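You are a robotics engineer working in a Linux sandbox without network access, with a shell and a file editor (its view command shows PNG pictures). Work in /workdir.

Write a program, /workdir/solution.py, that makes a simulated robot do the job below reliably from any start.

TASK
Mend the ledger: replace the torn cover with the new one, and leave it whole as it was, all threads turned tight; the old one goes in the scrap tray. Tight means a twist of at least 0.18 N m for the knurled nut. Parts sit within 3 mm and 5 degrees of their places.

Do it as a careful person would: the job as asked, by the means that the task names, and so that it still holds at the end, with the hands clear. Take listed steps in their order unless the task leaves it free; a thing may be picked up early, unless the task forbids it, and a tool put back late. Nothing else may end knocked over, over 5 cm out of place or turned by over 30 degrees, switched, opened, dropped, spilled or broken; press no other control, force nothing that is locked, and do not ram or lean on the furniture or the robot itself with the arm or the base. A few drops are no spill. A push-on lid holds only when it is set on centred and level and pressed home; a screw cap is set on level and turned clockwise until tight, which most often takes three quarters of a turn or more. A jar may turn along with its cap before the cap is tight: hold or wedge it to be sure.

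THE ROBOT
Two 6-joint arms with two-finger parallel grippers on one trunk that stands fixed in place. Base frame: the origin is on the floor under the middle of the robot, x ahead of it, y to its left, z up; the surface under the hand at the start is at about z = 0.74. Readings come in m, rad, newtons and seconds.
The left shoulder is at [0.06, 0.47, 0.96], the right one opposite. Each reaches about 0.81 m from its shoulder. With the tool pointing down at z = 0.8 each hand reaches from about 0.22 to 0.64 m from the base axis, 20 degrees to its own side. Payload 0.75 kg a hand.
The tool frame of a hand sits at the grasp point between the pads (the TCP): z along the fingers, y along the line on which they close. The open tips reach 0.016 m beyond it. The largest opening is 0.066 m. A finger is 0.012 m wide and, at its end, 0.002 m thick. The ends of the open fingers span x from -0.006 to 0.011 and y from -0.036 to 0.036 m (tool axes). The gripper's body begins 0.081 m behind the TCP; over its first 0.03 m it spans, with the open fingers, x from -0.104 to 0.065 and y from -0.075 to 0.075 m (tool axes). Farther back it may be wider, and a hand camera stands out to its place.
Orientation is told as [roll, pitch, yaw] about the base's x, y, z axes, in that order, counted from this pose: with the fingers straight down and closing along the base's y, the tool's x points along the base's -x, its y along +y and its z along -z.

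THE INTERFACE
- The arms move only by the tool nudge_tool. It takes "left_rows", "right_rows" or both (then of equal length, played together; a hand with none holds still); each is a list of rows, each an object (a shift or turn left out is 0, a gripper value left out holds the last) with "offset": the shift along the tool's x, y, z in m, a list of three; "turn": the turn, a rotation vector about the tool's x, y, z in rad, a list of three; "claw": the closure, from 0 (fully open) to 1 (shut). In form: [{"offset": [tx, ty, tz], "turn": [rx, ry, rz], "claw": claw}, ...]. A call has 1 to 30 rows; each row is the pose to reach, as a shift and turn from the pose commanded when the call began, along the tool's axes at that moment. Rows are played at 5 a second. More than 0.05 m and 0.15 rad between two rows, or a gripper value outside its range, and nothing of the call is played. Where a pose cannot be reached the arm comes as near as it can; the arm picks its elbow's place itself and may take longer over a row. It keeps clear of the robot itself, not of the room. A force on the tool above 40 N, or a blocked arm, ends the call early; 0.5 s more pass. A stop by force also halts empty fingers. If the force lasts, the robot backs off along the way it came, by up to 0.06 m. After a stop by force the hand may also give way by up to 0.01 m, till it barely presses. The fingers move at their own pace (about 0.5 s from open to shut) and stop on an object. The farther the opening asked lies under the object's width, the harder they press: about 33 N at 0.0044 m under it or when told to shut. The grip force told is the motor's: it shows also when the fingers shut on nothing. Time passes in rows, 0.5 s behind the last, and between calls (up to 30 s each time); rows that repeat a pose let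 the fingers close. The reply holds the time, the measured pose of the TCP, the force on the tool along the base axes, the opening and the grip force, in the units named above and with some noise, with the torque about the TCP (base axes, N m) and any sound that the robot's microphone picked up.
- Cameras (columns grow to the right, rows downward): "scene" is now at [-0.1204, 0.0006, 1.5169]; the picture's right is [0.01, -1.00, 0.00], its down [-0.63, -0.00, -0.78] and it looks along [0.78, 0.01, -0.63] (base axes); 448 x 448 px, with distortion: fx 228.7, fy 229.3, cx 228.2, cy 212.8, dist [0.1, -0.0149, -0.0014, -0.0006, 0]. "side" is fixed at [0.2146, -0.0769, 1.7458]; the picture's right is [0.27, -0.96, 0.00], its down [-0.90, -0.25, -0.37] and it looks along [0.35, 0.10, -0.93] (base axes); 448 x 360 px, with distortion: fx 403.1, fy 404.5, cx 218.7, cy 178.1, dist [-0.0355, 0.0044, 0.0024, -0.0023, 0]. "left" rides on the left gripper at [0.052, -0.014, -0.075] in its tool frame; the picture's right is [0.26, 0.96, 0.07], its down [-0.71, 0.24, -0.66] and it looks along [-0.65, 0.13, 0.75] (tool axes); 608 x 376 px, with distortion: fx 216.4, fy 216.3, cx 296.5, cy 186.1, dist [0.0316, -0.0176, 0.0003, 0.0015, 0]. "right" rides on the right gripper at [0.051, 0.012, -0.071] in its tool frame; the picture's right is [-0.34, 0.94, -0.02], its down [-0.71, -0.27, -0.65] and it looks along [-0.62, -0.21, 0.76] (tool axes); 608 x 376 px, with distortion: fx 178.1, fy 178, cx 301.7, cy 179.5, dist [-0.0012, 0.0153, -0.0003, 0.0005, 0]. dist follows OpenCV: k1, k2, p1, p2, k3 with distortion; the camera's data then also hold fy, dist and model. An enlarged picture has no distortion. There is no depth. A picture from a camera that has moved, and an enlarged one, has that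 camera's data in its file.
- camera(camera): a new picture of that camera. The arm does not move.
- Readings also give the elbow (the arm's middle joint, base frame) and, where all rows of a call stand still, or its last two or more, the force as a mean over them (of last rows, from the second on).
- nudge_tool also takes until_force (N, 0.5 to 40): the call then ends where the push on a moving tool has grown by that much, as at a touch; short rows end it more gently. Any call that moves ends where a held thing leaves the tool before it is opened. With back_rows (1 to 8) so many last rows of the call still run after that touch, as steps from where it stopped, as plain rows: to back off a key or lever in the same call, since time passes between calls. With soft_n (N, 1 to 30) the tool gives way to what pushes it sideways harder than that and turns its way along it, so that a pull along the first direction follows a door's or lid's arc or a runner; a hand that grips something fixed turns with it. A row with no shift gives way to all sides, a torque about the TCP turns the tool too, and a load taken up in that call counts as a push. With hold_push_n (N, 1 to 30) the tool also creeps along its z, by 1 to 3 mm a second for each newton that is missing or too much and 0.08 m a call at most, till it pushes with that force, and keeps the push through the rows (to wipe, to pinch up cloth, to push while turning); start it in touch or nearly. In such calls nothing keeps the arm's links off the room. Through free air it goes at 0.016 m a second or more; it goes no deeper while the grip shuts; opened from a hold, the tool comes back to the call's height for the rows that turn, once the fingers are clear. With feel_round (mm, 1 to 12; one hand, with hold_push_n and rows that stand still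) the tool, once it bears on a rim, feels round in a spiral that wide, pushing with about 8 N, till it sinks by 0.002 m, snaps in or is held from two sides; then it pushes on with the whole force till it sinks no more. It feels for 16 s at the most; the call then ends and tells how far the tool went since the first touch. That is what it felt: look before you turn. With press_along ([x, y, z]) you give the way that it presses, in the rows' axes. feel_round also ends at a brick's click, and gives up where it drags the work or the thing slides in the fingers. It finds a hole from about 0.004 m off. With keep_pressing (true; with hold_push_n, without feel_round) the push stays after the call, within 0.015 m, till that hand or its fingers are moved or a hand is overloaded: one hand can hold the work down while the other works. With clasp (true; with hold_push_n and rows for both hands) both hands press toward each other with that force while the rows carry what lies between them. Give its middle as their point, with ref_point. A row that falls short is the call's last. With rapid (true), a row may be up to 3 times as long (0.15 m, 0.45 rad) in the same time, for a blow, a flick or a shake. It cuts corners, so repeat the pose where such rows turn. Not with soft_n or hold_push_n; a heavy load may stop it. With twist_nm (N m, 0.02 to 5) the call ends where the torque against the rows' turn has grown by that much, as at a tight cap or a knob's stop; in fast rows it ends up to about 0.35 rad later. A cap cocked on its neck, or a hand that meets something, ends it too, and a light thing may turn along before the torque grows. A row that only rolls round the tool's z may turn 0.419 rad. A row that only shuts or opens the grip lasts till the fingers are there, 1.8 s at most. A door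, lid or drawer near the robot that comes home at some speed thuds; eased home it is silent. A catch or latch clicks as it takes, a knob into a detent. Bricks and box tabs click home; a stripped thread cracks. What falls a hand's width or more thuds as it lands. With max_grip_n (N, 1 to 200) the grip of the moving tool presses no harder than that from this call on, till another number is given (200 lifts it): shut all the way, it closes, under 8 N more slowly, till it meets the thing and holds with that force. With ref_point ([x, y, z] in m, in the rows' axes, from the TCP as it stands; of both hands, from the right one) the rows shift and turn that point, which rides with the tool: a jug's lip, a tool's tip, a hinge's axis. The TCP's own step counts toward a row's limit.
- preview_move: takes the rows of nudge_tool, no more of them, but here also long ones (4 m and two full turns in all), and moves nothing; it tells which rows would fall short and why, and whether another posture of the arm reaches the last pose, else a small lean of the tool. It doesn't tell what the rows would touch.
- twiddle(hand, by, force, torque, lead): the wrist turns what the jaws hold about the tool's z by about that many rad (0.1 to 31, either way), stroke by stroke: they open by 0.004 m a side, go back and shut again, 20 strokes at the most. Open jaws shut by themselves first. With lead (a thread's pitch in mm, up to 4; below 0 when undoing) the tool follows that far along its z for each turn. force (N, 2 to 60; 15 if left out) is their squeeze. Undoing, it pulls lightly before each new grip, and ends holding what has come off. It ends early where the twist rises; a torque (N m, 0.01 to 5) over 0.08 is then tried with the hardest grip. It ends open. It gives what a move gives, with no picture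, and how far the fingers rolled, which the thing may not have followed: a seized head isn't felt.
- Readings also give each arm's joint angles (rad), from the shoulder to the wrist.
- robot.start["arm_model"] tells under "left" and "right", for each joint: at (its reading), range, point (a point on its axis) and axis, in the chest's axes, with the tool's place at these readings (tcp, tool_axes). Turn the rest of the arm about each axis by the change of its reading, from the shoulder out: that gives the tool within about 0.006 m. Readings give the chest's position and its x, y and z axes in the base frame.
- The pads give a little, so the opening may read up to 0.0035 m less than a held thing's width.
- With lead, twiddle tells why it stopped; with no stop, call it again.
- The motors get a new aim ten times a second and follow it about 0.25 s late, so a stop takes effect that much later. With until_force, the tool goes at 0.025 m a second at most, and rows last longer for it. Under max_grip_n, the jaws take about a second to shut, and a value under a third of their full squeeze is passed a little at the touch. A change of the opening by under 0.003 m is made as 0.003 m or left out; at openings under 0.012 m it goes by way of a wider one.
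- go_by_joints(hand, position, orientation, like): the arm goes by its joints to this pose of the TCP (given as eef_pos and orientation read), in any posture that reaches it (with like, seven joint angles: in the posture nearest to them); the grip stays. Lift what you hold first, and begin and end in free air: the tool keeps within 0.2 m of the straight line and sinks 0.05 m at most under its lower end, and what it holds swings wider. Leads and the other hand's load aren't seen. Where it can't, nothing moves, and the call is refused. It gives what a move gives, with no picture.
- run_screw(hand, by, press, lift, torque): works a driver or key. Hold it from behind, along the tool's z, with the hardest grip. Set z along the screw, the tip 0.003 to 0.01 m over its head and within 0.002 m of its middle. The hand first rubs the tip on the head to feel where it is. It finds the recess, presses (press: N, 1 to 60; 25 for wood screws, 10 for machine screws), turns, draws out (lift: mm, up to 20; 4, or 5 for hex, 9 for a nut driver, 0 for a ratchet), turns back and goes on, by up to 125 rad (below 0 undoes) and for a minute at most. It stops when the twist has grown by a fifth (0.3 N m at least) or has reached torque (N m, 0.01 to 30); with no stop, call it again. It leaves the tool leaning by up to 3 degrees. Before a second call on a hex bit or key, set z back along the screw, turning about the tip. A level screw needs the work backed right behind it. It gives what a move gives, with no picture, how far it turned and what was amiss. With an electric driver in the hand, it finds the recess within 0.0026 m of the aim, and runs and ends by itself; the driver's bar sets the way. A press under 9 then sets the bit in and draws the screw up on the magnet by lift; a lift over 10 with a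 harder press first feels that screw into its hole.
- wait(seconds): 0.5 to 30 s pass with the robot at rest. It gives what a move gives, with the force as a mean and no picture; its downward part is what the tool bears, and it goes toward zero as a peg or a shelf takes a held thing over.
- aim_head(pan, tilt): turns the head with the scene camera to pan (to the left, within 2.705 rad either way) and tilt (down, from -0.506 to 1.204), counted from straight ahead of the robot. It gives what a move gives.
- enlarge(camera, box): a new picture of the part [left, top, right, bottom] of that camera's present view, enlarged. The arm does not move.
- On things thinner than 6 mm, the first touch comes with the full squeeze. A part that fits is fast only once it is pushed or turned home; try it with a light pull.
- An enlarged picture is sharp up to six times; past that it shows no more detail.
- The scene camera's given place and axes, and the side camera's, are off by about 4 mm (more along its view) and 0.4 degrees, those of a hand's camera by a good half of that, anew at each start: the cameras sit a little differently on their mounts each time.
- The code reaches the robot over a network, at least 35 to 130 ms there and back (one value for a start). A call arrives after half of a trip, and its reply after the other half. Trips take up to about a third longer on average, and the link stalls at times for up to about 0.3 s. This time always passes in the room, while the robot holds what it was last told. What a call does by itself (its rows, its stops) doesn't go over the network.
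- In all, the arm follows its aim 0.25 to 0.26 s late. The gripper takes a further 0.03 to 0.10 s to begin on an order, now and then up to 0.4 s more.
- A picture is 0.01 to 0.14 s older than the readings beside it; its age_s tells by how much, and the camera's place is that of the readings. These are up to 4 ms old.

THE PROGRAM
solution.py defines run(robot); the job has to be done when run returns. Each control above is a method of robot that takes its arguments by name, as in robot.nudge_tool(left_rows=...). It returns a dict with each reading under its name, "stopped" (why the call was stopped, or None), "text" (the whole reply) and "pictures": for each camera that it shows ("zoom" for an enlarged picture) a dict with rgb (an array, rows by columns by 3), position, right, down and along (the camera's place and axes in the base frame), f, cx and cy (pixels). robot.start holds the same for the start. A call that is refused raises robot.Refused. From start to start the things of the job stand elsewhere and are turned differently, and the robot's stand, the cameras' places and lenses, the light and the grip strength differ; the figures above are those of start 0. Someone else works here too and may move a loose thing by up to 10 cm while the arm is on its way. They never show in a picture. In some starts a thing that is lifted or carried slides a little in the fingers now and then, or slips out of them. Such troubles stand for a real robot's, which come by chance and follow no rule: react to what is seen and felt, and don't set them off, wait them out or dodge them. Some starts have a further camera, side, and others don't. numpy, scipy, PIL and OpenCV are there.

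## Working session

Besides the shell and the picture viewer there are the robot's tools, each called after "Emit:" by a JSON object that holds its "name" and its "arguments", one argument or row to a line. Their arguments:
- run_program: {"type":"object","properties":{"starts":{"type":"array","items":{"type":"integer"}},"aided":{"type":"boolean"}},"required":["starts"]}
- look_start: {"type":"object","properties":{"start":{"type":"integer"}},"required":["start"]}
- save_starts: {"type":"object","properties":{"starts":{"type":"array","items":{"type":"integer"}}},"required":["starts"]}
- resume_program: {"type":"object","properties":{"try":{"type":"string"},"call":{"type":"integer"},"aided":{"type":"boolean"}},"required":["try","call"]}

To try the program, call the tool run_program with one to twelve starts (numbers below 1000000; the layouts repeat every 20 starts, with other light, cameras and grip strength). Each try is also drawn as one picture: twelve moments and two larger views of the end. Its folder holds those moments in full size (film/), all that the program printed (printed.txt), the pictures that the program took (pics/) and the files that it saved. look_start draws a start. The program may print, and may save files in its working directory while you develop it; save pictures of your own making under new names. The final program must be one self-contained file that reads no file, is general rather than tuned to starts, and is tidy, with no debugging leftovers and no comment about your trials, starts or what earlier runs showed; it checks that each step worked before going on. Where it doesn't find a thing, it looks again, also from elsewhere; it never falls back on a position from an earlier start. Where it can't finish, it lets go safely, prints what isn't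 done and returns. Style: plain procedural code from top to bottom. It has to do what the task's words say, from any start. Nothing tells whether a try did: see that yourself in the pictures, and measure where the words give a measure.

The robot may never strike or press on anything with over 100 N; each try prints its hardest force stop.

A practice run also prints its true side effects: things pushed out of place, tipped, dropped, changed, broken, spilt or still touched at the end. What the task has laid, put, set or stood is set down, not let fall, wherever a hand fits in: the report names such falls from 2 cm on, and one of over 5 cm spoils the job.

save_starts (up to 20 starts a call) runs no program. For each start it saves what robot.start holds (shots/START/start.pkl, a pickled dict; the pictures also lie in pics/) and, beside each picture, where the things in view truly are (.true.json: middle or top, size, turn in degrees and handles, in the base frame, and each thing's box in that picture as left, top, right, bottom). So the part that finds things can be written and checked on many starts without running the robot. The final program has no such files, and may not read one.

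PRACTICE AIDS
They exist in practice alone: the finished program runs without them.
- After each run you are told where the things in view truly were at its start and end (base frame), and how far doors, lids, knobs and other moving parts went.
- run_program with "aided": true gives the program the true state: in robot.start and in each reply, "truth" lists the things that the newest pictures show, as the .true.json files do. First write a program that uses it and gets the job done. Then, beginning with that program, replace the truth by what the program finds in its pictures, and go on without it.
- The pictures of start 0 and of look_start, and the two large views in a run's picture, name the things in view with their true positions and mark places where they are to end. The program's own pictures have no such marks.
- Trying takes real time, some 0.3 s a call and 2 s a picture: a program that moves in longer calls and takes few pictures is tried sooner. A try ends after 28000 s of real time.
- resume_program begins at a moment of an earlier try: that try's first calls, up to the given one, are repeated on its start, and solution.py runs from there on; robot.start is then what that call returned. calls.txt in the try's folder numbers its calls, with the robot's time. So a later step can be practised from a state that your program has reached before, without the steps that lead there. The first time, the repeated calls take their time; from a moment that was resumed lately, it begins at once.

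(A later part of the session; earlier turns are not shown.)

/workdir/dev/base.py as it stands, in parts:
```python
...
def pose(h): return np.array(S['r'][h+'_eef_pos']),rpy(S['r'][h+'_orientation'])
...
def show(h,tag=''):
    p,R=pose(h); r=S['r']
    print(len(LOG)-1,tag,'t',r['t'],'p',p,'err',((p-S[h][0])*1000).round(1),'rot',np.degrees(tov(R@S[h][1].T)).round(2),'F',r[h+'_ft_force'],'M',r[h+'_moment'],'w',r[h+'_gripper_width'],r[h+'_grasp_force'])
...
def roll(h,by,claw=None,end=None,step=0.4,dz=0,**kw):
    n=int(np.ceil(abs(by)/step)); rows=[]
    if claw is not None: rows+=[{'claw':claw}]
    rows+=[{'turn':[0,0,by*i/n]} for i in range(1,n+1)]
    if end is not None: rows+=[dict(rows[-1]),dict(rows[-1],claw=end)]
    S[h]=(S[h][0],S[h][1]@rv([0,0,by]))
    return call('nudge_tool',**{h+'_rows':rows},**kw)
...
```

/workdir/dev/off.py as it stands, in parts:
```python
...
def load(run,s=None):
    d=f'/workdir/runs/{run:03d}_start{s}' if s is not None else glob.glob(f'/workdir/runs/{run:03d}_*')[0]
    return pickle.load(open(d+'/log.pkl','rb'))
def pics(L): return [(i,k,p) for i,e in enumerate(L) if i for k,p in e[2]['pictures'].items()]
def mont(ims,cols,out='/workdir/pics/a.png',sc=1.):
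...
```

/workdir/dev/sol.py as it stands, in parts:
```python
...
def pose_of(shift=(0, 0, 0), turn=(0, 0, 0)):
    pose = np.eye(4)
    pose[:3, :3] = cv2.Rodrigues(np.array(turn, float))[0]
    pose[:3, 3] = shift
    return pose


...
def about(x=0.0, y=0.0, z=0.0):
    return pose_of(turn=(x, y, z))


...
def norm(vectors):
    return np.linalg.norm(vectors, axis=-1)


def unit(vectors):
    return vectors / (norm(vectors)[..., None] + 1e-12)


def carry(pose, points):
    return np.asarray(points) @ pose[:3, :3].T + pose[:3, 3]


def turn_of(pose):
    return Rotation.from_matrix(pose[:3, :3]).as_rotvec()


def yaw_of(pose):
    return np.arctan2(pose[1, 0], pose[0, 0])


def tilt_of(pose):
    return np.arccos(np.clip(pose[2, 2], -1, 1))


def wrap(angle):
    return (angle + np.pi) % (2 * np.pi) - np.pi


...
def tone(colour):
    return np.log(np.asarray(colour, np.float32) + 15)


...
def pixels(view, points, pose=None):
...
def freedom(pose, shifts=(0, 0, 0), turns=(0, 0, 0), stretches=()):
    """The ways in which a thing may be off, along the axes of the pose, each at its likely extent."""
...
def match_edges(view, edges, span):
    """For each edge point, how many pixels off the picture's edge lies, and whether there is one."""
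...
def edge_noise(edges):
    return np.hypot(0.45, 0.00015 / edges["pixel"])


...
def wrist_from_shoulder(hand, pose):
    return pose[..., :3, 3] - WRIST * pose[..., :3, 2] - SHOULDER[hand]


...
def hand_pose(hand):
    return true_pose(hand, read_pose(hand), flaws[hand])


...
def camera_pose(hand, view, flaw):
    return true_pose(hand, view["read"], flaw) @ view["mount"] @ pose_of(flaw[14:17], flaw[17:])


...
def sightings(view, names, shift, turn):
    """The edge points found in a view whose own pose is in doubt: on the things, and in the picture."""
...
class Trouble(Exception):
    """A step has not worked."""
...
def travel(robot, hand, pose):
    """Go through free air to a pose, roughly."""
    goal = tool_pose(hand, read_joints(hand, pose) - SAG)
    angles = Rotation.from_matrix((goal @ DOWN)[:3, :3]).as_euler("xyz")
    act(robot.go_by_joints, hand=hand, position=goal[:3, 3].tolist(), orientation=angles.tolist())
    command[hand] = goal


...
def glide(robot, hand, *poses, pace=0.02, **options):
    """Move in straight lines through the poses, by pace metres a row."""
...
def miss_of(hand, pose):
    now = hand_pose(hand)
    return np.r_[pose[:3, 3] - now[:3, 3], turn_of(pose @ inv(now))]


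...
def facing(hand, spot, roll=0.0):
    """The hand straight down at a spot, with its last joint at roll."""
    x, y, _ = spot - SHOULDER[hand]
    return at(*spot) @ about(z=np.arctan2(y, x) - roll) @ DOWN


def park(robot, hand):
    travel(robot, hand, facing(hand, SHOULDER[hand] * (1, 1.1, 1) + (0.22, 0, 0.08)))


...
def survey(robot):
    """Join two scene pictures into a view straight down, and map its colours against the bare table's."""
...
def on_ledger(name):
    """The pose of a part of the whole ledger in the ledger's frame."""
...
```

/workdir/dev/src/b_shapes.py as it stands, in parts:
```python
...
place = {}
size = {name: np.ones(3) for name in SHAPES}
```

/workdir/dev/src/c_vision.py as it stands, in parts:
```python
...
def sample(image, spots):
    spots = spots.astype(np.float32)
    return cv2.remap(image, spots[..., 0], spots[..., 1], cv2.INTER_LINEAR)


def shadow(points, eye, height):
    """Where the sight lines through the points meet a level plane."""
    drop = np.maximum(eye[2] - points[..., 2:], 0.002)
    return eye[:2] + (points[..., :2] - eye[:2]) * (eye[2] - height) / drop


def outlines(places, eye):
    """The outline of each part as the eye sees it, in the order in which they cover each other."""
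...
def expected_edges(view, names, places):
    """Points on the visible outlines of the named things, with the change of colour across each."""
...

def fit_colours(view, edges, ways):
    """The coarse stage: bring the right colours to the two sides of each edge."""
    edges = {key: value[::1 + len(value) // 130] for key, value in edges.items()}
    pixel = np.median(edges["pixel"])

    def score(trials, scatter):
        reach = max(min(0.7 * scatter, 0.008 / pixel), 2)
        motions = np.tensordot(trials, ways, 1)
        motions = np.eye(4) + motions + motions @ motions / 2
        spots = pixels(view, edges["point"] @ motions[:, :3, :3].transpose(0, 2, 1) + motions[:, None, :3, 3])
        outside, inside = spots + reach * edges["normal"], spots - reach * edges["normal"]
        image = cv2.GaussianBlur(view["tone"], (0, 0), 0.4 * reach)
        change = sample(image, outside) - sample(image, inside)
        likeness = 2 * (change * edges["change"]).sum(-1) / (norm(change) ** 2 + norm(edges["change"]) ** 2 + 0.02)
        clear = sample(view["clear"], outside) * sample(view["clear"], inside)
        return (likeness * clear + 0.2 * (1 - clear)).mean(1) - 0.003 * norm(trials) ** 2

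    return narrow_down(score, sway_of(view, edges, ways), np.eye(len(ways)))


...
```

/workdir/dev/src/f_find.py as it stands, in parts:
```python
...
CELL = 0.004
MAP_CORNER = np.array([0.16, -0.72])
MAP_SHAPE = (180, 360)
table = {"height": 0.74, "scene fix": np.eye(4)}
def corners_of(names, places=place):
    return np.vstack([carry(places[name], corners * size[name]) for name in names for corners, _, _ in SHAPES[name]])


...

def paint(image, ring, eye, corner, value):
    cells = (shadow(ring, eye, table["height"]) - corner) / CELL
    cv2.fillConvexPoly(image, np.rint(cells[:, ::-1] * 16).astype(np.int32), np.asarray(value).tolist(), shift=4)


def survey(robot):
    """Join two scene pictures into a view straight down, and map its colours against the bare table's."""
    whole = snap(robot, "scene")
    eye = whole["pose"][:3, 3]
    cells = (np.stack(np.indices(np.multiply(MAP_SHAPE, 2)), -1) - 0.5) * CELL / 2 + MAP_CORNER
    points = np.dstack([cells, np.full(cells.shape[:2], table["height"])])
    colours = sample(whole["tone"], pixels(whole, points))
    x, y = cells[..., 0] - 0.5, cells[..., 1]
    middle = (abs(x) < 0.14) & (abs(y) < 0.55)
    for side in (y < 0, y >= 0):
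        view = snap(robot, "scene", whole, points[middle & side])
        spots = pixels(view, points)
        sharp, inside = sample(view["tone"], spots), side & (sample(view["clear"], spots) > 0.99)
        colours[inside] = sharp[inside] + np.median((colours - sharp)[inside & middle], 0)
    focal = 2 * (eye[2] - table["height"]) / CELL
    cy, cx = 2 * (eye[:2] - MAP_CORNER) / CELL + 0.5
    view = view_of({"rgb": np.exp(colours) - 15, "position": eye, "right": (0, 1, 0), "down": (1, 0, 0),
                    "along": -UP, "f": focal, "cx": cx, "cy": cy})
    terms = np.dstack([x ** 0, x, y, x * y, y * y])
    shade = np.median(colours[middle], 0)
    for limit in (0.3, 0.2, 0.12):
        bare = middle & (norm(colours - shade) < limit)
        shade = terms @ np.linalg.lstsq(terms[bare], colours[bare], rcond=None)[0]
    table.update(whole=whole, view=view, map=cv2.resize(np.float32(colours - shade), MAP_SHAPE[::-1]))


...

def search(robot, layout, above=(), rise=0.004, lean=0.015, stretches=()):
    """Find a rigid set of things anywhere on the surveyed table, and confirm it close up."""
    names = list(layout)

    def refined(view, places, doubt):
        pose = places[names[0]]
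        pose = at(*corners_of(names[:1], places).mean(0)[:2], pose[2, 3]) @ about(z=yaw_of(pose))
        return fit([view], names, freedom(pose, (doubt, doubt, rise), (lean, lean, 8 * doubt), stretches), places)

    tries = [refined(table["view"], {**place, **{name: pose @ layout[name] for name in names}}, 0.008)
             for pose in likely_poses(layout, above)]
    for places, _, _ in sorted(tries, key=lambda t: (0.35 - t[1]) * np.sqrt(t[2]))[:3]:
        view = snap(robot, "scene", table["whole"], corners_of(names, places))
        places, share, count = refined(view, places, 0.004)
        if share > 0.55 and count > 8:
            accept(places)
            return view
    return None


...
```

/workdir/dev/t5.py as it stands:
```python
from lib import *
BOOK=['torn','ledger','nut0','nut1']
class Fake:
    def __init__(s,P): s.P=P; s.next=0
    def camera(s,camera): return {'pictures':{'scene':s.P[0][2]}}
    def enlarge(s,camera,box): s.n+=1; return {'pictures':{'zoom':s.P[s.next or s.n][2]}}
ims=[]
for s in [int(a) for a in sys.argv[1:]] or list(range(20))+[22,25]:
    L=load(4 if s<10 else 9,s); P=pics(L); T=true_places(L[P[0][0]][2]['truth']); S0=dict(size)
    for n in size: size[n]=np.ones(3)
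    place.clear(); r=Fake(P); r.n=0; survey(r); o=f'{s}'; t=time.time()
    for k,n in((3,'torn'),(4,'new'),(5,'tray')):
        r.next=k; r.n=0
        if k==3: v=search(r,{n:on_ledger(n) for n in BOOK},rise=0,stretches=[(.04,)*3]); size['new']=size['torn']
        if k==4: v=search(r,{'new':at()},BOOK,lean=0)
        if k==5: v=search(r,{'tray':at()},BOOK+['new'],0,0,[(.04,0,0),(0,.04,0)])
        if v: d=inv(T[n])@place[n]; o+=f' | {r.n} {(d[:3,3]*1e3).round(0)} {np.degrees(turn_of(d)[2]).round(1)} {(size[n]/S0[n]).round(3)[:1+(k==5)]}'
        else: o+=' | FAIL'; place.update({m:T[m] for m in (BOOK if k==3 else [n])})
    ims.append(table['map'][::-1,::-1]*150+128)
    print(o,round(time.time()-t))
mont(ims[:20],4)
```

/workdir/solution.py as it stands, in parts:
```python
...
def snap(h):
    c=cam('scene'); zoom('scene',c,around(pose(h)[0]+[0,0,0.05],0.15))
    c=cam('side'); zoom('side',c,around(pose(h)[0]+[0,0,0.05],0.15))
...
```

View /workdir/pics/a.png

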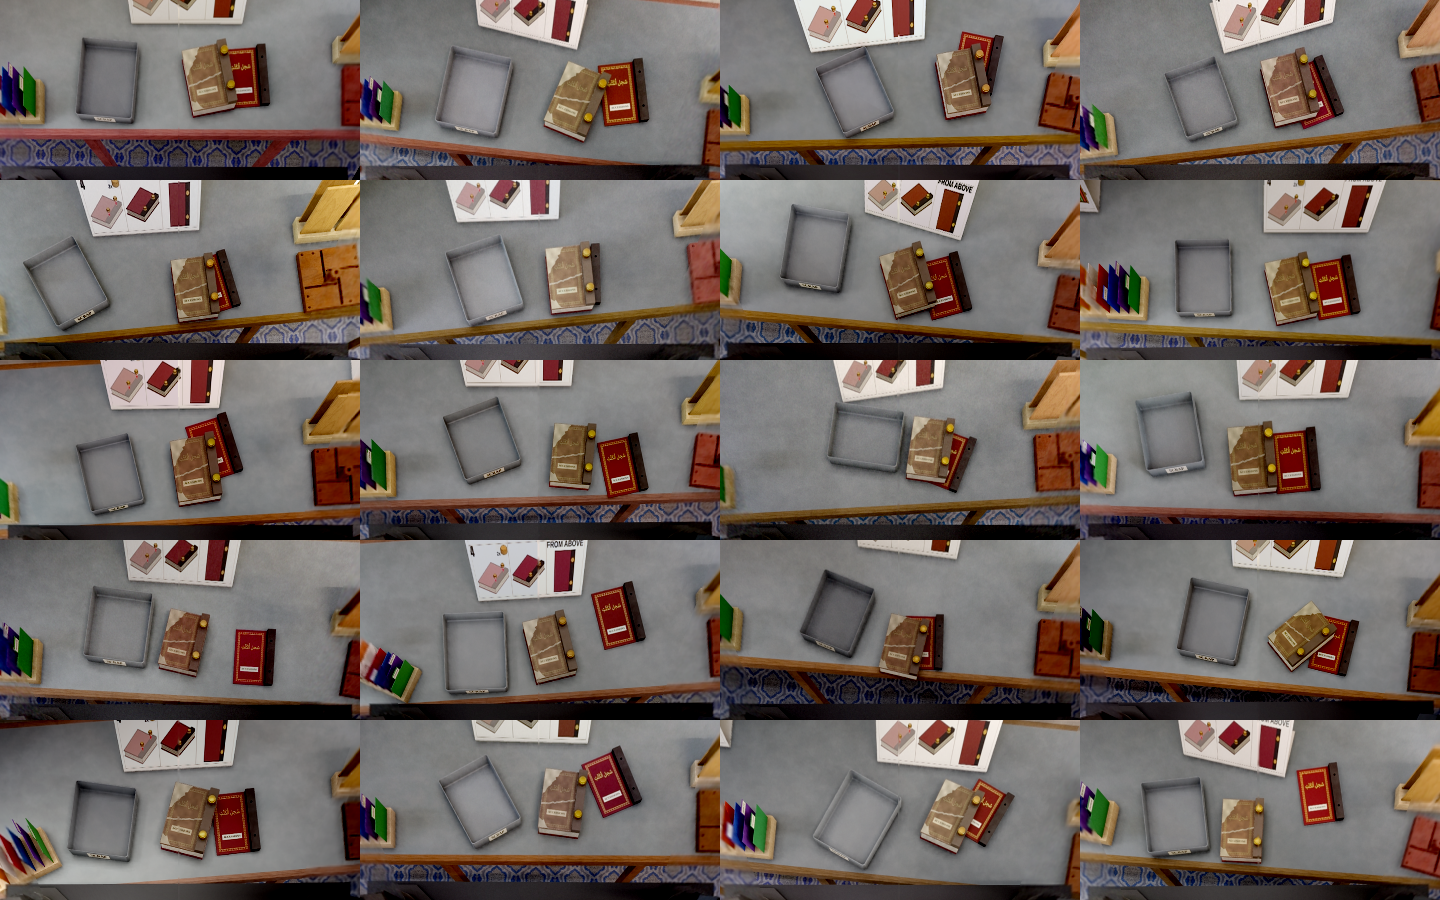

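```bash
cd /workdir/dev && python - <<'E'
s=open('src/f_find.py').read()
a=s.index('    table.update(whole=whole'); b=s.index('def search')
s=s[:a]+'''    colours = cv2.resize(np.float32(colours - shade), MAP_SHAPE[::-1])
    soft = cv2.blur(colours, (2, 2))
    bare = (norm(soft - soft.mean(-1, keepdims=True)) < 0.13) & (abs(soft.mean(-1) + 0.08) < 0.28)
    _, patches, stats, _ = cv2.connectedComponentsWithStats(cv2.erode(np.uint8(bare), np.ones((4, 4))))
    wide = [k for k in np.unique(patches[middle[::2, ::2]]) if k and stats[k, cv2.CC_STAT_AREA] > 1500]
    top = np.zeros(MAP_SHAPE, np.uint8)
    cv2.fillConvexPoly(top, cv2.convexHull(cv2.findNonZero(np.uint8(np.isin(patches, wide)))), 1)
    table.update(whole=whole, view=view, map=colours, bare=bare, top=cv2.dilate(top, np.ones((5, 5))) > 0)


def likely_poses(layout, above):
    """Where on the map the edges of a set of things show best, leaving out what the things above hide."""
    view, home = table["view"], np.array([0.5, 0.0])
    shown = np.ones(MAP_SHAPE, np.float32)
    for _, ring, _, _ in outlines({name: place[name] for name in above}, view["pose"][:3, 3]):
        paint(shown, ring, 0)
    shown = cv2.erode(shown, np.ones((3, 3)))
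    votes, found = {}, []
    for yaw in np.arange(0, 2 * np.pi, np.pi / 36):
        places = {name: at(*home, table["height"]) @ about(z=yaw) @ pose for name, pose in layout.items()}
        edges = expected_edges(view, layout, places)
        cells = np.rint((home - shadow(edges["point"], view["pose"][:3, 3], table["height"])) / CELL).astype(int)
        score = np.zeros(MAP_SHAPE, np.float32)
        for cell, normal, wanted, weight in zip(cells, edges["normal"], edges["change"], edges["weight"]):
            across = np.rint(1.3 * normal[::-1]).astype(int)
            key = (*across, *wanted)
            if key not in votes:
                change = np.roll(table["map"], -across, (0, 1)) - np.roll(table["map"], across, (0, 1))
                votes[key] = cv2.blur(cv2.dilate(likeness(change, wanted), np.ones((3, 3))), (3, 3)) * shown
            score += np.roll(votes[key], cell, (0, 1)) * np.float32(weight ** 0.5)
        middle = corners_of(layout, places)[:8, :2].mean(0)
        score *= np.roll(table["top"], np.rint((home - middle) / CELL).astype(int), (0, 1))
        peaks = np.argwhere((score == cv2.dilate(score, np.ones((11, 11)))) & (score > 0.4 * score.max()))
        found += [(score[tuple(cell)] / len(cells), *(MAP_CORNER + cell * CELL), yaw) for cell in peaks]
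    poses = []
    for _, x, y, yaw in sorted(found, reverse=True)[:200]:
        if all(norm(pose[:2, 3] - (x, y)) + 0.1 * abs(wrap(yaw - yaw_of(pose))) > 0.035 for pose in poses):
            poses.append(at(x, y, table["height"]) @ about(z=yaw))
    return poses[:20]


'''+s[b:]
s=s.replace('''def paint(image, ring, eye, corner, value):
    cells = (shadow(ring, eye, table["height"]) - corner) / CELL
    cv2.fillConvexPoly(image, np.rint(cells[:, ::-1] * 16).astype(np.int32), np.asarray(value).tolist(), shift=4)''','''def paint(image, ring, value):
    cells = (shadow(ring, table["view"]["pose"][:3, 3], table["height"]) - MAP_CORNER) / CELL
    cv2.fillConvexPoly(image, np.rint(cells[:, ::-1]).astype(np.int32), value)''')
open('src/f_find.py','w').write(s)
s=open('src/c_vision.py').read()
s=s.replace('''        change = sample(image, outside) - sample(image, inside)
        likeness = 2 * (change * edges["change"]).sum(-1) / (norm(change) ** 2 + norm(edges["change"]) ** 2 + 0.02)
''','''        alike = likeness(sample(image, outside) - sample(image, inside), edges["change"])
''').replace('(likeness * clear','(alike * clear').replace('def fit_colours','''def likeness(change, wanted):
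    return 2 * (change * wanted).sum(-1) / (norm(change) ** 2 + norm(wanted) ** 2 + 0.02)


def fit_colours''')
open('src/c_vision.py','w').write(s)
s=open('t5.py').read()
s=s.replace("table['map'][::-1,::-1]*150+128","(table['map']*150+128+(table['bare']&table['top'])[...,None]*np.array([0,60,0])-60*~table['top'][...,None])[::-1,::-1]")
open('t5.py','w').write(s)
E
OMP_NUM_THREADS=1 python t5.py
```

```text
0 | 1 [-4. 13. -3.] -0.3 [0.999] | 1 [ -2.   9. -11.] -0.4 [0.999] | 1 [-13.  10.   1.] 0.1 [0.991 0.998] 5
1 | 1 [  3.   6. -13.] 0.2 [1.012] | 1 [ 10.  -0. -18.] 0.4 [1.012] | 1 [-5.  7. -8.] -0.3 [1.001 1.007] 5
2 | 1 [  7.  -1. -11.] -0.3 [1.01] | 1 [ 10.   2. -14.] 0.3 [1.01] | 1 [ 5.  5. -7.] 179.7 [1.007 1.008] 5
3 | 1 [11.  5. -7.] 0.2 [1.008] | 1 [12.  3. -6.] 0.6 [1.008] | 1 [ 1.  9. -1.] -179.6 [1.002 1.002] 5
4 | 1 [10.  5. -7.] -0.3 [1.001] | FAIL | 1 [14.  4. -4.] -179.6 [1.013 1.013] 5
5 | 1 [-1. -6.  3.] -0.1 [0.996] | FAIL | 1 [-9. -6.  8.] -180.0 [0.992 0.991] 5
6 | 1 [ 16.  -7. -10.] -0.0 [1.016] | 1 [12. -7. -7.] -0.1 [1.016] | 1 [10.  5. -7.] -179.3 [1.015 1.012] 5
7 | 1 [-13.  10.   9.] 0.1 [0.991] | 1 [-4.  6. -1.] 1.2 [0.991] | 1 [-25.   0.  10.] -179.9 [0.968 0.976] 5
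8 | 1 [-7. -1.  5.] 0.4 [0.987] | 1 [-8.  2.  4.] 0.4 [0.987] | 1 [-18.  -6.  10.] -179.9 [0.975 0.98 ] 5
9 | 1 [4. 2. 5.] 0.7 [0.993] | 1 [5. 1. 5.] 0.6 [0.993] | 1 [-5. -2.  5.] -179.9 [0.993 0.989] 5
10 | 1 [ 2. -7.  2.] -0.4 [1.009] | 1 [ 3. -8.  1.] -0.1 [1.009] | 1 [ 6. -1.  4.] -0.3 [1.002 1.004] 5
11 | 1 [ 7. -2. -7.] -0.3 [1.003] | 1 [ 8. -3. -6.] 0.6 [1.003] | 1 [ 5. -2. -6.] -179.5 [1.004 1.004] 5
12 | 1 [-3. -5.  2.] -0.4 [0.993] | 1 [-3. -3. -0.] -0.3 [0.993] | 1 [-2. -8.  0.] 0.3 [0.991 0.989] 5
13 | 1 [ 4. -6. -4.] -0.2 [0.998] | 1 [ 4. -6. -2.] -0.2 [0.998] | 1 [-1. -7. -3.] 0.3 [0.995 0.993] 5
14 | 1 [  9.  -1. -10.] -0.3 [1.008] | 1 [ 11.  -4. -13.] 0.4 [1.008] | 1 [ 6. -1. -9.] -0.0 [1.002 1.004] 4
15 | 1 [5. 6. 9.] 0.6 [0.999] | 1 [ 6.  3. 11.] 0.3 [0.999] | 1 [2. 1. 9.] 0.4 [1.002 0.996] 5
16 | 1 [ 9.  7. -9.] 0.4 [1.009] | 1 [ 14.   1. -14.] 0.3 [1.009] | 1 [ 3.  8. -6.] 0.5 [1.007 1.008] 5
17 | 1 [ 9. -5.  3.] -0.6 [1.005] | 1 [  5. -12.   2.] -0.3 [1.005] | 1 [ 5. -9.  3.] 179.3 [1.005 1.004] 4
18 | 1 [-3.  1.  6.] 0.5 [0.996] | 1 [-5.  1.  5.] -0.3 [0.996] | 1 [-8. -2.  8.] -0.4 [0.994 0.998] 5
19 | 1 [-6.  5. -4.] 0.0 [0.989] | 1 [  2.   7. -10.] 1.0 [0.989] | 1 [-13.   2.  -4.] -179.9 [0.982 0.986] 5
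22 | 1 [ 13. -11. -11.] -0.3 [1.01] | 1 [ 17.  -5. -10.] 0.3 [1.01] | 1 [ 4. -5. -7.] 179.9 [1.004 1.005] 4
25 | 1 [8. 9. 3.] 0.2 [0.996] | FAIL | 1 [6. 7. 8.] -179.8 [1.01 1.  ] 4
```

View /workdir/pics/a.png

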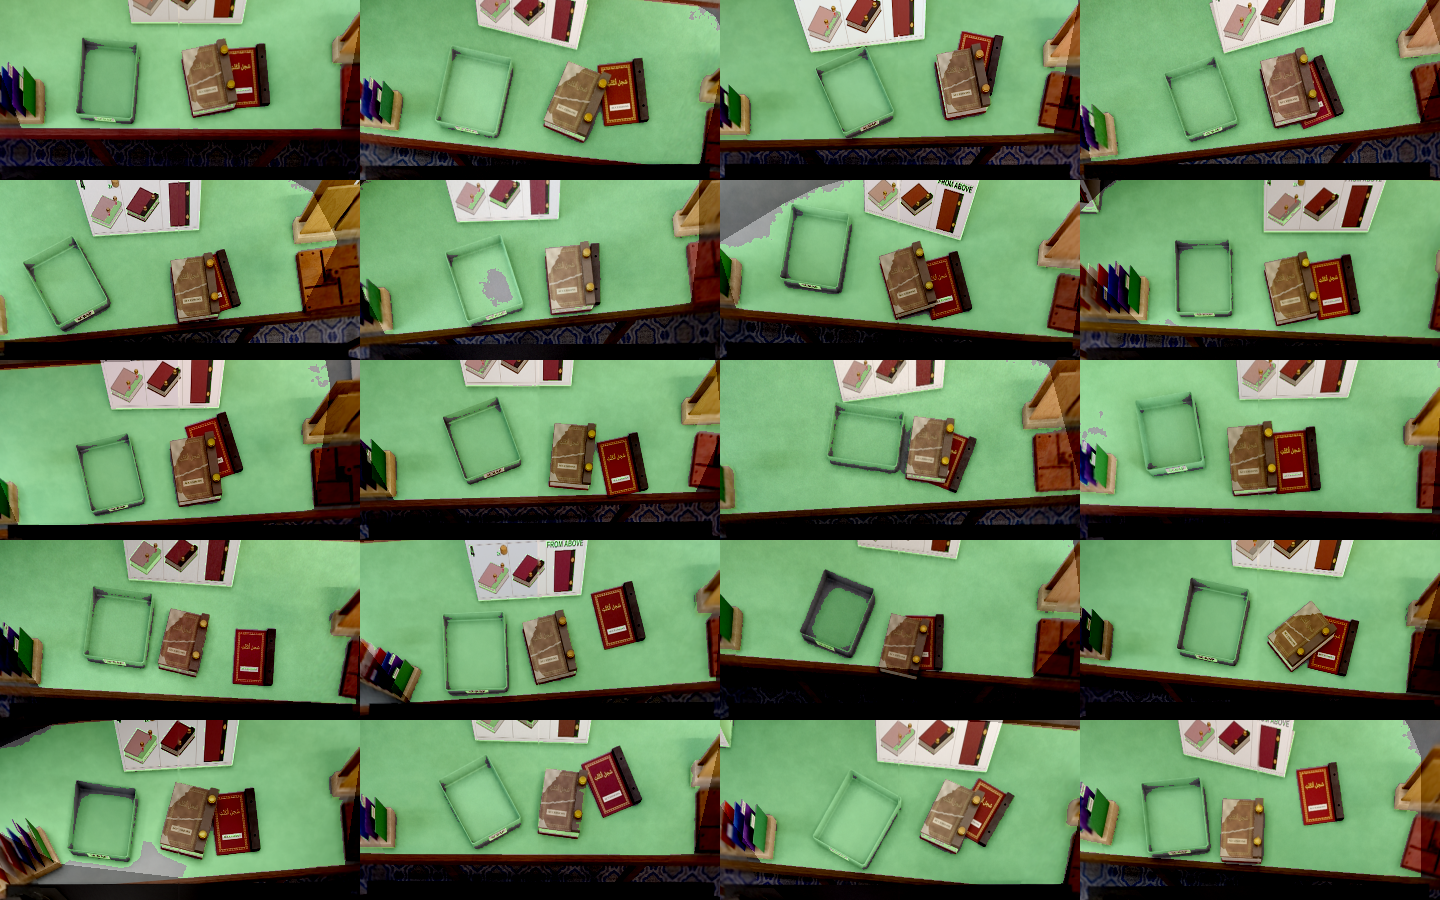

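```bash
cd /workdir/dev && python - <<'E'
s=open('src/f_find.py').read()
a=s.index('    soft = cv2.blur(colours'); b=s.index('def likely_poses')
s=s[:a]+'''    bare = bare_table(colours, middle[::2, ::2])
    top = cv2.fillConvexPoly(np.zeros_like(bare), cv2.convexHull(cv2.findNonZero(bare)), 1)
    table.update(whole=whole, view=view, map=colours, bare=bare, top=cv2.dilate(top, np.ones((3, 3))))


def bare_table(colours, middle):
    """The wide, smooth patches of the table's own colour."""
    soft = cv2.blur(colours, (3, 3))
    light = soft.mean(-1)
    smooth = norm(cv2.morphologyEx(soft, cv2.MORPH_GRADIENT, np.ones((3, 3)))) < 0.2
    plain = np.uint8(smooth & (norm(soft - light[..., None]) < 0.18) & (abs(light + 0.08) < 0.3))
    _, patches, stats, _ = cv2.connectedComponentsWithStats(cv2.erode(plain, np.ones((3, 3))))
    wide = [k for k in np.unique(patches[middle]) if k and stats[k, cv2.CC_STAT_AREA] > 150
            and norm(np.median(soft[patches == k], 0)) < 0.25]
    return cv2.dilate(np.uint8(np.isin(patches, wide)), np.ones((5, 5)))


'''+s[b:]
s=s.replace('''                votes[key] = cv2.blur(cv2.dilate(likeness(change, wanted), np.ones((3, 3))), (3, 3)) * shown
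''','''                votes[key] = (cv2.blur(cv2.dilate(likeness(change, wanted), np.ones((3, 3))), (3, 3)) - 0.4) * shown
''').replace("(score > 0.4 * score.max())","(score > 0.01 * len(cells))")
open('src/f_find.py','w').write(s)
E
OMP_NUM_THREADS=1 python t5.py 1 2 4 5 6 8 10 14 16 22 25 19
```

```text
1 | 1 [  3.   6. -13.] 0.2 [1.012] | 1 [ 10.  -0. -18.] 0.4 [1.012] | 1 [-5.  7. -8.] -0.3 [1.001 1.007] 5
2 | 1 [  7.  -1. -11.] -0.3 [1.01] | 1 [ 10.   2. -14.] 0.3 [1.01] | 1 [ 5.  5. -7.] 179.7 [1.007 1.008] 4
4 | 1 [10.  5. -7.] -0.3 [1.001] | 1 [ 9.  4. -5.] -0.2 [1.001] | 1 [14.  4. -4.] -179.6 [1.013 1.013] 4
5 | 1 [-1. -6.  3.] -0.1 [0.996] | 1 [-2. -5.  7.] 0.3 [0.996] | 1 [-9. -6.  8.] -180.0 [0.992 0.991] 4
6 | 1 [ 16.  -7. -10.] -0.0 [1.016] | 1 [12. -7. -7.] -0.1 [1.016] | 1 [10.  5. -7.] -179.3 [1.015 1.012] 4
8 | 1 [-7. -1.  5.] 0.4 [0.987] | 1 [-8.  2.  4.] 0.4 [0.987] | 1 [-18.  -6.  10.] -179.9 [0.975 0.98 ] 4
10 | 1 [ 2. -7.  2.] -0.4 [1.009] | 1 [ 3. -8.  1.] -0.1 [1.009] | 1 [ 6. -1.  4.] -0.3 [1.002 1.004] 4
14 | 1 [  9.  -1. -10.] -0.3 [1.008] | 1 [ 11.  -4. -13.] 0.4 [1.008] | 1 [ 6. -1. -9.] -0.0 [1.002 1.004] 5
16 | 1 [ 9.  7. -9.] 0.4 [1.009] | 1 [ 14.   1. -14.] 0.3 [1.009] | 1 [ 3.  8. -6.] 0.5 [1.007 1.008] 5
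22 | 1 [ 13. -11. -11.] -0.3 [1.01] | 1 [ 17.  -5. -10.] 0.3 [1.01] | 1 [ 4. -5. -7.] 179.9 [1.004 1.005] 4
25 | 1 [8. 9. 3.] 0.2 [0.996] | 1 [-33. 182.  10.] -174.9 [0.996] | 1 [6. 7. 8.] -179.8 [1.01 1.  ] 4
19 | 1 [-6.  5. -4.] 0.0 [0.989] | 1 [  2.   7. -10.] 1.0 [0.989] | 1 [-13.   2.  -4.] -179.9 [0.982 0.986] 4
```

View /workdir/pics/a.png

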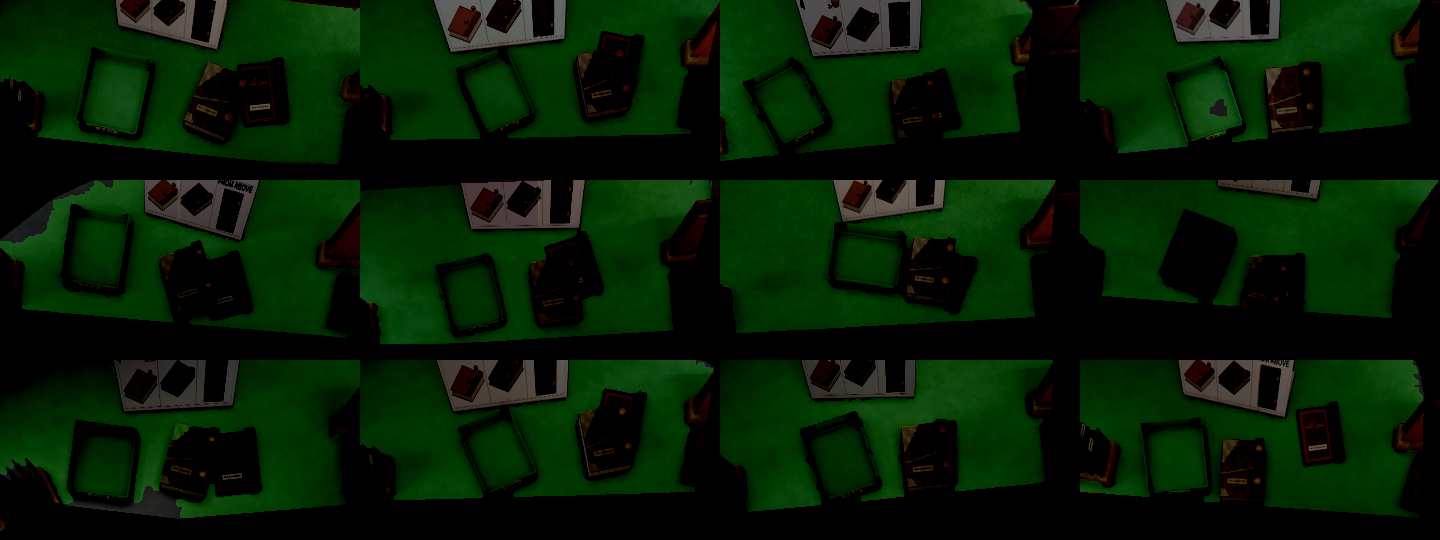

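```bash
cd /workdir/dev && python - <<'E'
s=open('src/f_find.py').read()
s=s.replace('def search(','''def hue_error(names, places):
    """How far the map's hues are from those that these things would show."""
    model = np.zeros(MAP_SHAPE + (4,), np.float32)
    for name, ring, colour, _ in outlines(places, table["view"]["pose"][:3, 3]):
        paint(model, ring, [*(colour - tone(GREY)).tolist(), float(name in names)])
    error = (model[..., :3] - table["map"])[model[..., 3] > 0]
    return norm(error - error.mean(1, keepdims=True)).mean() if len(error) else 1.0


def search(''')
s=s.replace('''    for places, _, _ in sorted(tries, key=lambda t: (0.35 - t[1]) * np.sqrt(t[2]))[:3]:
''','''    tries = [(places, (share - 0.2 - hue_error(names, places)) * np.sqrt(count)) for places, share, count in tries]
    for places, _ in sorted(tries, key=lambda entry: -entry[1])[:3]:
''').replace("if share > 0.55 and count > 8:","if share > 0.55 and count > 8 and hue_error(names, places) < 0.5:")
open('src/f_find.py','w').write(s)
s=open('t5.py').read()
s=s.replace("~table['top']","(table['top']==0)").replace("o+=f' | {r.n} ","o+=f' | {r.n} h{hue_error([n],place):.2f} ")
open('t5.py','w').write(s)
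E
OMP_NUM_THREADS=1 python t5.py 1 4 5 12 14 25
```

```text
1 | 1 h0.06 [  4.   6. -13.] 0.2 [1.013] | 1 h0.24 [ 10.  -1. -18.] 0.4 [1.013] | 1 h0.02 [-5.  7. -8.] -0.3 [1.001 1.007] 5
4 | 1 h0.06 [10.  5. -7.] -0.3 [1.001] | 1 h0.14 [ 9.  4. -5.] -0.2 [1.001] | 1 h0.02 [14.  4. -4.] -179.6 [1.013 1.013] 4
5 | 1 h0.09 [-1. -6.  3.] -0.1 [0.996] | 1 h0.03 [-2. -5.  7.] 0.3 [0.996] | 1 h0.02 [-9. -6.  8.] -180.0 [0.992 0.991] 4
12 | 1 h0.08 [-3. -5.  2.] -0.4 [0.993] | 1 h0.19 [-3. -3.  0.] -0.3 [0.993] | 1 h0.02 [-2. -8.  0.] 0.3 [0.991 0.989] 5
14 | 1 h0.08 [  9.  -1. -10.] -0.3 [1.008] | 1 h0.19 [ 11.  -4. -13.] 0.4 [1.008] | 1 h0.01 [ 6. -1. -9.] -0.0 [1.002 1.004] 4
25 | 1 h0.07 [8. 9. 3.] 0.2 [0.996] | 1 h0.05 [ 2. 11. 10.] 0.4 [0.996] | 1 h0.02 [6. 7. 8.] -179.8 [1.01 1.  ] 4
```

```bash
cd /workdir/dev && cat > src/g_calibrate.py <<'E'

# ---------------------------------------------------------------- getting ready

book = ["ledger", "torn", "nut0", "nut1"]

# Hand poses round a thing: outward, sideways, up, and then the turns about these axes.
VANTAGES = [(-0.02, 0, 0.15, 0, 0.2, 0), (0.02, 0, 0.08, 0, 0, 1.3), (0, -0.08, 0.09, -0.35, 0, 0.4),
            (-0.04, 0, 0.07, 0, -0.3, 0), (0, 0.08, 0.09, 0.35, 0, -0.4), (0.02, 0, 0.07, 0, 0, -1.3),
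            (0.02, 0, 0.11, 0, 0, -2.6), (-0.02, 0, 0.09, 0, 0.35, 0), (-0.1, 0, 0.17, 0, 0.1, 0),
            (-0.02, 0.08, 0.11, -0.3, 0.15, -0.4), (-0.02, -0.08, 0.11, 0.3, 0.15, 0.4)]


def overreach(hand, pose):
    """How far the wrist would lie beyond the arm's easy reach."""
    return norm(wrist_from_shoulder(hand, inv(pose_of(flaws[hand][:3], flaws[hand][3:6])) @ pose)) - 0.585


def within_reach(hand, pose):
    inward = -unit(wrist_from_shoulder(hand, pose) * (1, 1, 0))
    return pose_of(1.1 * max(overreach(hand, pose), 0) * inward) @ pose


def steady_view(robot, hand):
    act(robot.wait, seconds=0.5)
    return snap(robot, hand)


def calibrate(robot, hand, spot, groups):
    """Look at the things from many sides to learn how the arm's readings are off."""
    names = list(dict.fromkeys(name for members, _ in groups for name in members))
    middle = within_reach(hand, facing(hand, spot)) @ DOWN @ at(x=-0.03)
    views = []
    for x, y, z, roll, pitch, yaw in VANTAGES:
        travel(robot, hand, within_reach(hand, middle @ at(x, y, z) @ about(roll, pitch) @ about(z=yaw) @ DOWN))
        views.append(steady_view(robot, hand))
    flaws[hand] = np.zeros(len(FLAW_SPREAD))
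    for shift, turn in ((0.008, 0.045), (0.002, 0.008)):
        for view in views:
            view["pose"] = camera_pose(hand, view, flaws[hand])
        seen = [sight for sight in (sightings(view, names, shift, turn) for view in views) if sight]
        if len(seen) < 7:
            return False
        misses = solve_flaws(hand, seen, groups)
    return sum(miss < 0.7 for miss in misses) >= 8

E
cat > wrap.py <<'E'

# ================= dev wrapper
import pickle as _pk, copy as _cp, traceback as _tb, time as _tm, os as _os, sys as _sys
np.set_printoptions(precision=4,suppress=True,linewidth=200)
LOG=[]; TRUTH={}
def dbg(*a):
    with open('dbg.txt','a') as f: print(len(LOG)-1,f"t{readings.get('t',0):.0f}",*a,file=f)
def _state():
    G=globals()
    return _cp.deepcopy({k:G[k] for k in('place','size','flaws','command','book','held','done') if k in G}|{'table':{k:v for k,v in table.items() if k in('height','scene fix')}})
class _Proxy:
    def __init__(s,r): s._r=r; s.start=r.start; s.Refused=r.Refused
    def __getattr__(s,n):
        def f(**kw):
            LOG[-1][3]=_state()
            r=getattr(s._r,n)(**kw)
            LOG.append([n,kw,r,None])
            if r.get('truth'): TRUTH['t']=r['truth']
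            if r.get('stopped'): dbg('STOPPED',n,r['stopped'])
            x={k:v for k,v in r.items() if not k.startswith(('left','right','chest','head')) and k not in('text','pictures','truth','t','stopped')}
            if x: dbg('EXTRA',x)
            return r
        return f
def _draw(view,names,places):
    im=np.clip(np.exp(view['tone'])-15,0,255).astype(np.uint8).copy()
    e=expected_edges(view,names,places)
    if len(e['point']):
        g,f=match_edges(view,e,3)
        for p,gg,ff in zip(pixels(view,e['point']),g/edge_noise(e),f):
            cv2.circle(im,tuple((p*16).astype(int)),14,(0,255,0) if ff and abs(gg)<2.2 else (0,120,255) if ff else (255,0,255),-1,cv2.LINE_AA,4)
    return im
_fit=fit
def fit(views,names,ways,places):
    r=_fit(views,names,ways,places); who=_sys._getframe(1).f_code.co_name
    if who!='sightings' and views[0] is not table.get('view'):
        n=list(names)[0]; d=inv(places[n])@r[0][n]
        dbg('  fit',list(names),f'{r[1]:.2f} {r[2]:.0f} d',(d[:3,3]*1e3).round(1),np.degrees(turn_of(d)).round(1),'->',(r[0][n][:3,3]*1e3).round(1),round(np.degrees(yaw_of(r[0][n])),1),round(np.degrees(tilt_of(r[0][n])),1))
        _os.makedirs('fits',exist_ok=True); cv2.imwrite(f'fits/{len(LOG)-1:04d}_{n}.jpg',np.hstack([_draw(v,names,r[0]) for v in views])[...,::-1])
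    return r
_solve=solve_flaws
def solve_flaws(hand,seen,groups):
    m=_solve(hand,seen,groups); dbg('cal',hand,np.round([s['share'] for s in seen],2),np.round(m,2),'\n    ',(flaws[hand]/FLAW_SPREAD).round(1),size['new'][0].round(4)); return m
def rshow(h,tag='',goal=None):
    r=readings; H=hand_pose(h)
    dbg(tag,(H[:3,3]*1e3).round(1),'' if goal is None else f'miss {(miss_of(h,goal)*1e3).round(1)}','q6',r[h+'_joint angles'][6],'F',r[h+'_ft_force'],'M',r[h+'_moment'],'w',r[h+'_gripper_width'],r[h+'_grasp_force'])
def tshow(robot,*names):
    robot.camera(camera='scene')
    for t in TRUTH.get('t',[]):
        if t['name'] in names: dbg('    TRUE',t['name'],t.get('centre',t.get('top')),t['yaw'],t.get('tilt'),t.get('foot_top_z'))
_run=globals().get('run')
def run(robot):
    LOG.append(['start',{},robot.start,None]); readings.update(robot.start); t0=_tm.time()
    if RESUME:
        st=_pk.load(open(RESUME,'rb'))
        for k,v in st.items():
            g=globals()[k]
            if isinstance(g,list): g[:]=v
            else: g.update(v)
    try: (globals().get('experiment') or _run)(_Proxy(robot))
    except Exception: dbg(_tb.format_exc()); print(_tb.format_exc()[-400:])
    dbg('END real',round(_tm.time()-t0),'cpu',round(_tm.process_time()))
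    for e in LOG:
        for p in (e[2].get('pictures') or {}).values(): p['rgb']=cv2.imencode('.png',p['rgb'])[1]
    _pk.dump(LOG,open('log.pkl','wb'))
E
cat > mk.py <<'E'
# mk.py [exp.py|-|final] [run start call]
import sys,glob,pickle
src=''.join(open(f).read() for f in sorted(glob.glob('/workdir/dev/src/*.py')))
a=sys.argv[1:] or ['-']
if a[0]!='final':
    res=None
    if len(a)>1:
        L=pickle.load(open(f'/workdir/runs/{int(a[1]):03d}_start{a[2]}/log.pkl','rb')); res='/workdir/dev/resume.pkl'
        pickle.dump(L[int(a[3])][3],open(res,'wb')); print(L[int(a[3])][0],L[int(a[3])][2].get('t'))
    src+=open('/workdir/dev/wrap.py').read()+f'RESUME={res!r}\n'
    if a[0]!='-': src+=open('/workdir/dev/'+a[0]).read()
compile(src,'s','exec')
open('/workdir/solution.py','w').write(src.rstrip()+'\n')
E
python - <<'E'
s=open('/workdir/dev/off.py').read()
s=s.replace("    return pickle.load(open(d+'/log.pkl','rb'))","""    L=pickle.load(open(d+'/log.pkl','rb'))
    for e in L:
        for p in (e[2].get('pictures') or {}).values():
            if p['rgb'].ndim<3: p['rgb']=cv2.imdecode(p['rgb'],1)
    return L""").replace("for k,p in e[2]['pictures'].items()","for k,p in (e[2].get('pictures') or {}).items()")
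open('/workdir/dev/off.py','w').write(s)
E
cat >> src/g_calibrate.py <<'E'

def find(robot, layout, above=(), **doubts):
    """Search the table for things, and again with the head turned if they don't show."""
    for pan in (None, -0.3, 0.3, 0.0):
        if pan is not None:
            act(robot.aim_head, pan=pan, tilt=0.9)
            survey(robot)
        view = search(robot, layout, above, **doubts)
        if view:
            return view
    raise Trouble(f"can't find the {LABELS[next(iter(layout))]}")


def overview(robot):
    """Take the hands out of the scene camera's way and survey the table."""
    for hand in SHOULDER:
        park(robot, hand)
    survey(robot)


def ready_right(robot):
    """Find the ledger and the new cover, their size and the table's height, and calibrate the right arm."""
    overview(robot)
    view = find(robot, {name: on_ledger(name) for name in book}, rise=0, stretches=[(0.04, 0.04, 0.04)])
    size["new"] = size["ledger"]
    find(robot, {"new": at()}, book, lean=0)
    both, before = book + ["new"], place["ledger"]
    groups = [(book, freedom(place["ledger"], (0.002, 0.002, 0.002), (0.01, 0.01, 0.005))),
              (["new"], freedom(place["new"], (0.003, 0.003, 0.003), (0, 0, 0.005))),
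              (both, freedom(place["ledger"], stretches=[(0.012, 0.012, 0.012)]))]
    if not calibrate(robot, "right", carry(before, (0, 0, 0.06)), groups):
        raise Trouble("the right hand's pictures don't agree with each other")
    size["post0"] = size["post1"] = size["ledger"]
    table["height"] = place["new"][2, 3]
    seen, _, _ = fit([view], book, freedom(place["ledger"], (0.005, 0.003, 0.007)), place)
    table["scene fix"] = place["ledger"] @ inv(seen["ledger"]) @ table["scene fix"]

E
cat >> src/b_shapes.py <<'E'
LABELS = {"tray": "scrap tray", "new": "new cover", "torn": "torn cover", "ledger": "ledger",
          "post0": "first post", "post1": "second post", "nut0": "first nut", "nut1": "second nut"}

E
cat > x1.py <<'E'
def experiment(robot):
    act(robot.aim_head,pan=0,tilt=0.9)
    ready_right(robot); h='right'; dbg('READY')
    rng=np.random.default_rng(1)
    spot=place['nut0'][:3,3]
    travel(robot,h,facing(h,spot+(0,0,0.09)))
    for k in range(6):
        g=facing(h,spot+(0,0,0.05)+rng.uniform(-1,1,3)*(.012,.012,.008))
        glide(robot,h,g); rshow(h,'glide',g)
        for i in range(4):
            (creep if k%2 else glide)(robot,h,g); rshow(h,'creep' if k%2 else 'again',g)
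        v=steady_view(robot,h); rshow(h,'wait ',g)
        fit([v],book,freedom(place['nut0'],[.002]*3,[.004]*3),place)
        z=snap(robot,h,v,corners_of(['nut0']))
        fit([z],['nut0'],freedom(place['nut0'],[.002]*3),place)
E
python mk.py x1.py
```

```text
(no output)
```

Emit:
{"name": "run_program", "arguments": {
  "starts": [7,25],
  "aided": true
}}

```text
start 7: the program ran to its end; ended at 77 s after 90 calls; force stops 0; side effects: none; picture: runs/011_start7/film.png
truly, at the start (base frame, m): back board middle [0.436, -0.129, 0.759], turned -78.0 degrees; page section middle [0.437, -0.131, 0.739], turned -78.0 degrees; page section middle [0.437, -0.131, 0.748], turned -78.0 degrees; page section middle [0.437, -0.131, 0.757], turned -78.0 degrees; new cover middle [0.456, -0.306, 0.738], turned -81.0 degrees; knurled nut middle [0.387, -0.206, 0.787], turned -146.0 degrees; knurled nut middle [0.512, -0.179, 0.786], turned 20.0 degrees; torn cover middle [0.436, -0.129, 0.77], turned -78.0 degrees; scrap tray top [0.489, 0.216, 0.734], turned -89.0 degrees; scrap tray middle [0.489, 0.216, 0.746], turned -89.0 degrees; guide card middle [0.414, 0.466, 0.786], turned -93.0 degrees
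truly, at the end (base frame, m): back board middle [0.436, -0.129, 0.759], turned -78.0 degrees; page section middle [0.437, -0.131, 0.739], turned -78.0 degrees; page section middle [0.437, -0.131, 0.748], turned -78.0 degrees; new cover middle [0.456, -0.306, 0.738], turned -81.0 degrees; knurled nut middle [0.387, -0.206, 0.787], turned -146.0 degrees; knurled nut middle [0.512, -0.179, 0.786], turned 20.0 degrees; torn cover middle [0.436, -0.129, 0.77], turned -78.0 degrees; scrap tray top [0.489, 0.216, 0.734], turned -89.0 degrees; guide card middle [0.419, 0.542, 0.786], turned -93.0 degrees; guide card middle [0.416, 0.504, 0.786], turned -93.0 degrees; guide card middle [0.414, 0.466, 0.786], turned -93.0 degrees; guide card middle [0.421, 0.579, 0.786], turned -93.0 degrees; guide card middle [0.423, 0.617, 0.786], turned -93.0 degrees; guide card middle [0.426, 0.655, 0.786], turned -93.0 degrees; guide stand middle [0.421, 0.579, 0.744], turned -93.0 degrees; leaflet middle [0.782, -0.236, 0.863], turned -91.0 degrees

start 25: the program ran to its end; ended at 74 s after 90 calls; force stops 0; side effects: none; picture: runs/011_start25/film.png
truly, at the start (base frame, m): back board middle [0.462, -0.11, 0.765], turned -84.0 degrees; page section middle [0.462, -0.111, 0.744], turned -84.0 degrees; page section middle [0.462, -0.111, 0.754], turned -84.0 degrees; page section middle [0.462, -0.111, 0.763], turned -84.0 degrees; new cover middle [0.495, -0.151, 0.74], turned -89.0 degrees; knurled nut middle [0.405, -0.181, 0.794], turned 179.0 degrees; knurled nut middle [0.532, -0.168, 0.792], turned -84.0 degrees; torn cover middle [0.462, -0.11, 0.776], turned -84.0 degrees; scrap tray top [0.462, 0.22, 0.736], turned -72.0 degrees; scrap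 tray middle [0.462, 0.22, 0.75], turned -72.0 degrees
truly, at the end (base frame, m): back board middle [0.462, -0.11, 0.765], turned -84.0 degrees; page section middle [0.462, -0.111, 0.744], turned -84.0 degrees; page section middle [0.462, -0.111, 0.754], turned -84.0 degrees; page section middle [0.462, -0.111, 0.763], turned -84.0 degrees; new cover middle [0.495, -0.151, 0.74], turned -89.0 degrees; knurled nut middle [0.405, -0.181, 0.794], turned 179.0 degrees; knurled nut middle [0.532, -0.168, 0.792], turned -84.0 degrees; torn cover middle [0.462, -0.11, 0.776], turned -84.0 degrees; scrap tray top [0.462, 0.22, 0.736], turned -72.0 degrees; guide card middle [0.356, 0.624, 0.786], turned -84.0 degrees; guide card middle [0.352, 0.661, 0.786], turned -84.0 degrees; guide card middle [0.348, 0.698, 0.786], turned -84.0 degrees; guide card middle [0.345, 0.734, 0.786], turned -84.0 degrees; guide card middle [0.341, 0.771, 0.786], turned -84.0 degrees; guide stand middle [0.345, 0.736, 0.745], turned -84.0 degrees; guide card middle [0.337, 0.808, 0.786], turned -84.0 degrees
```

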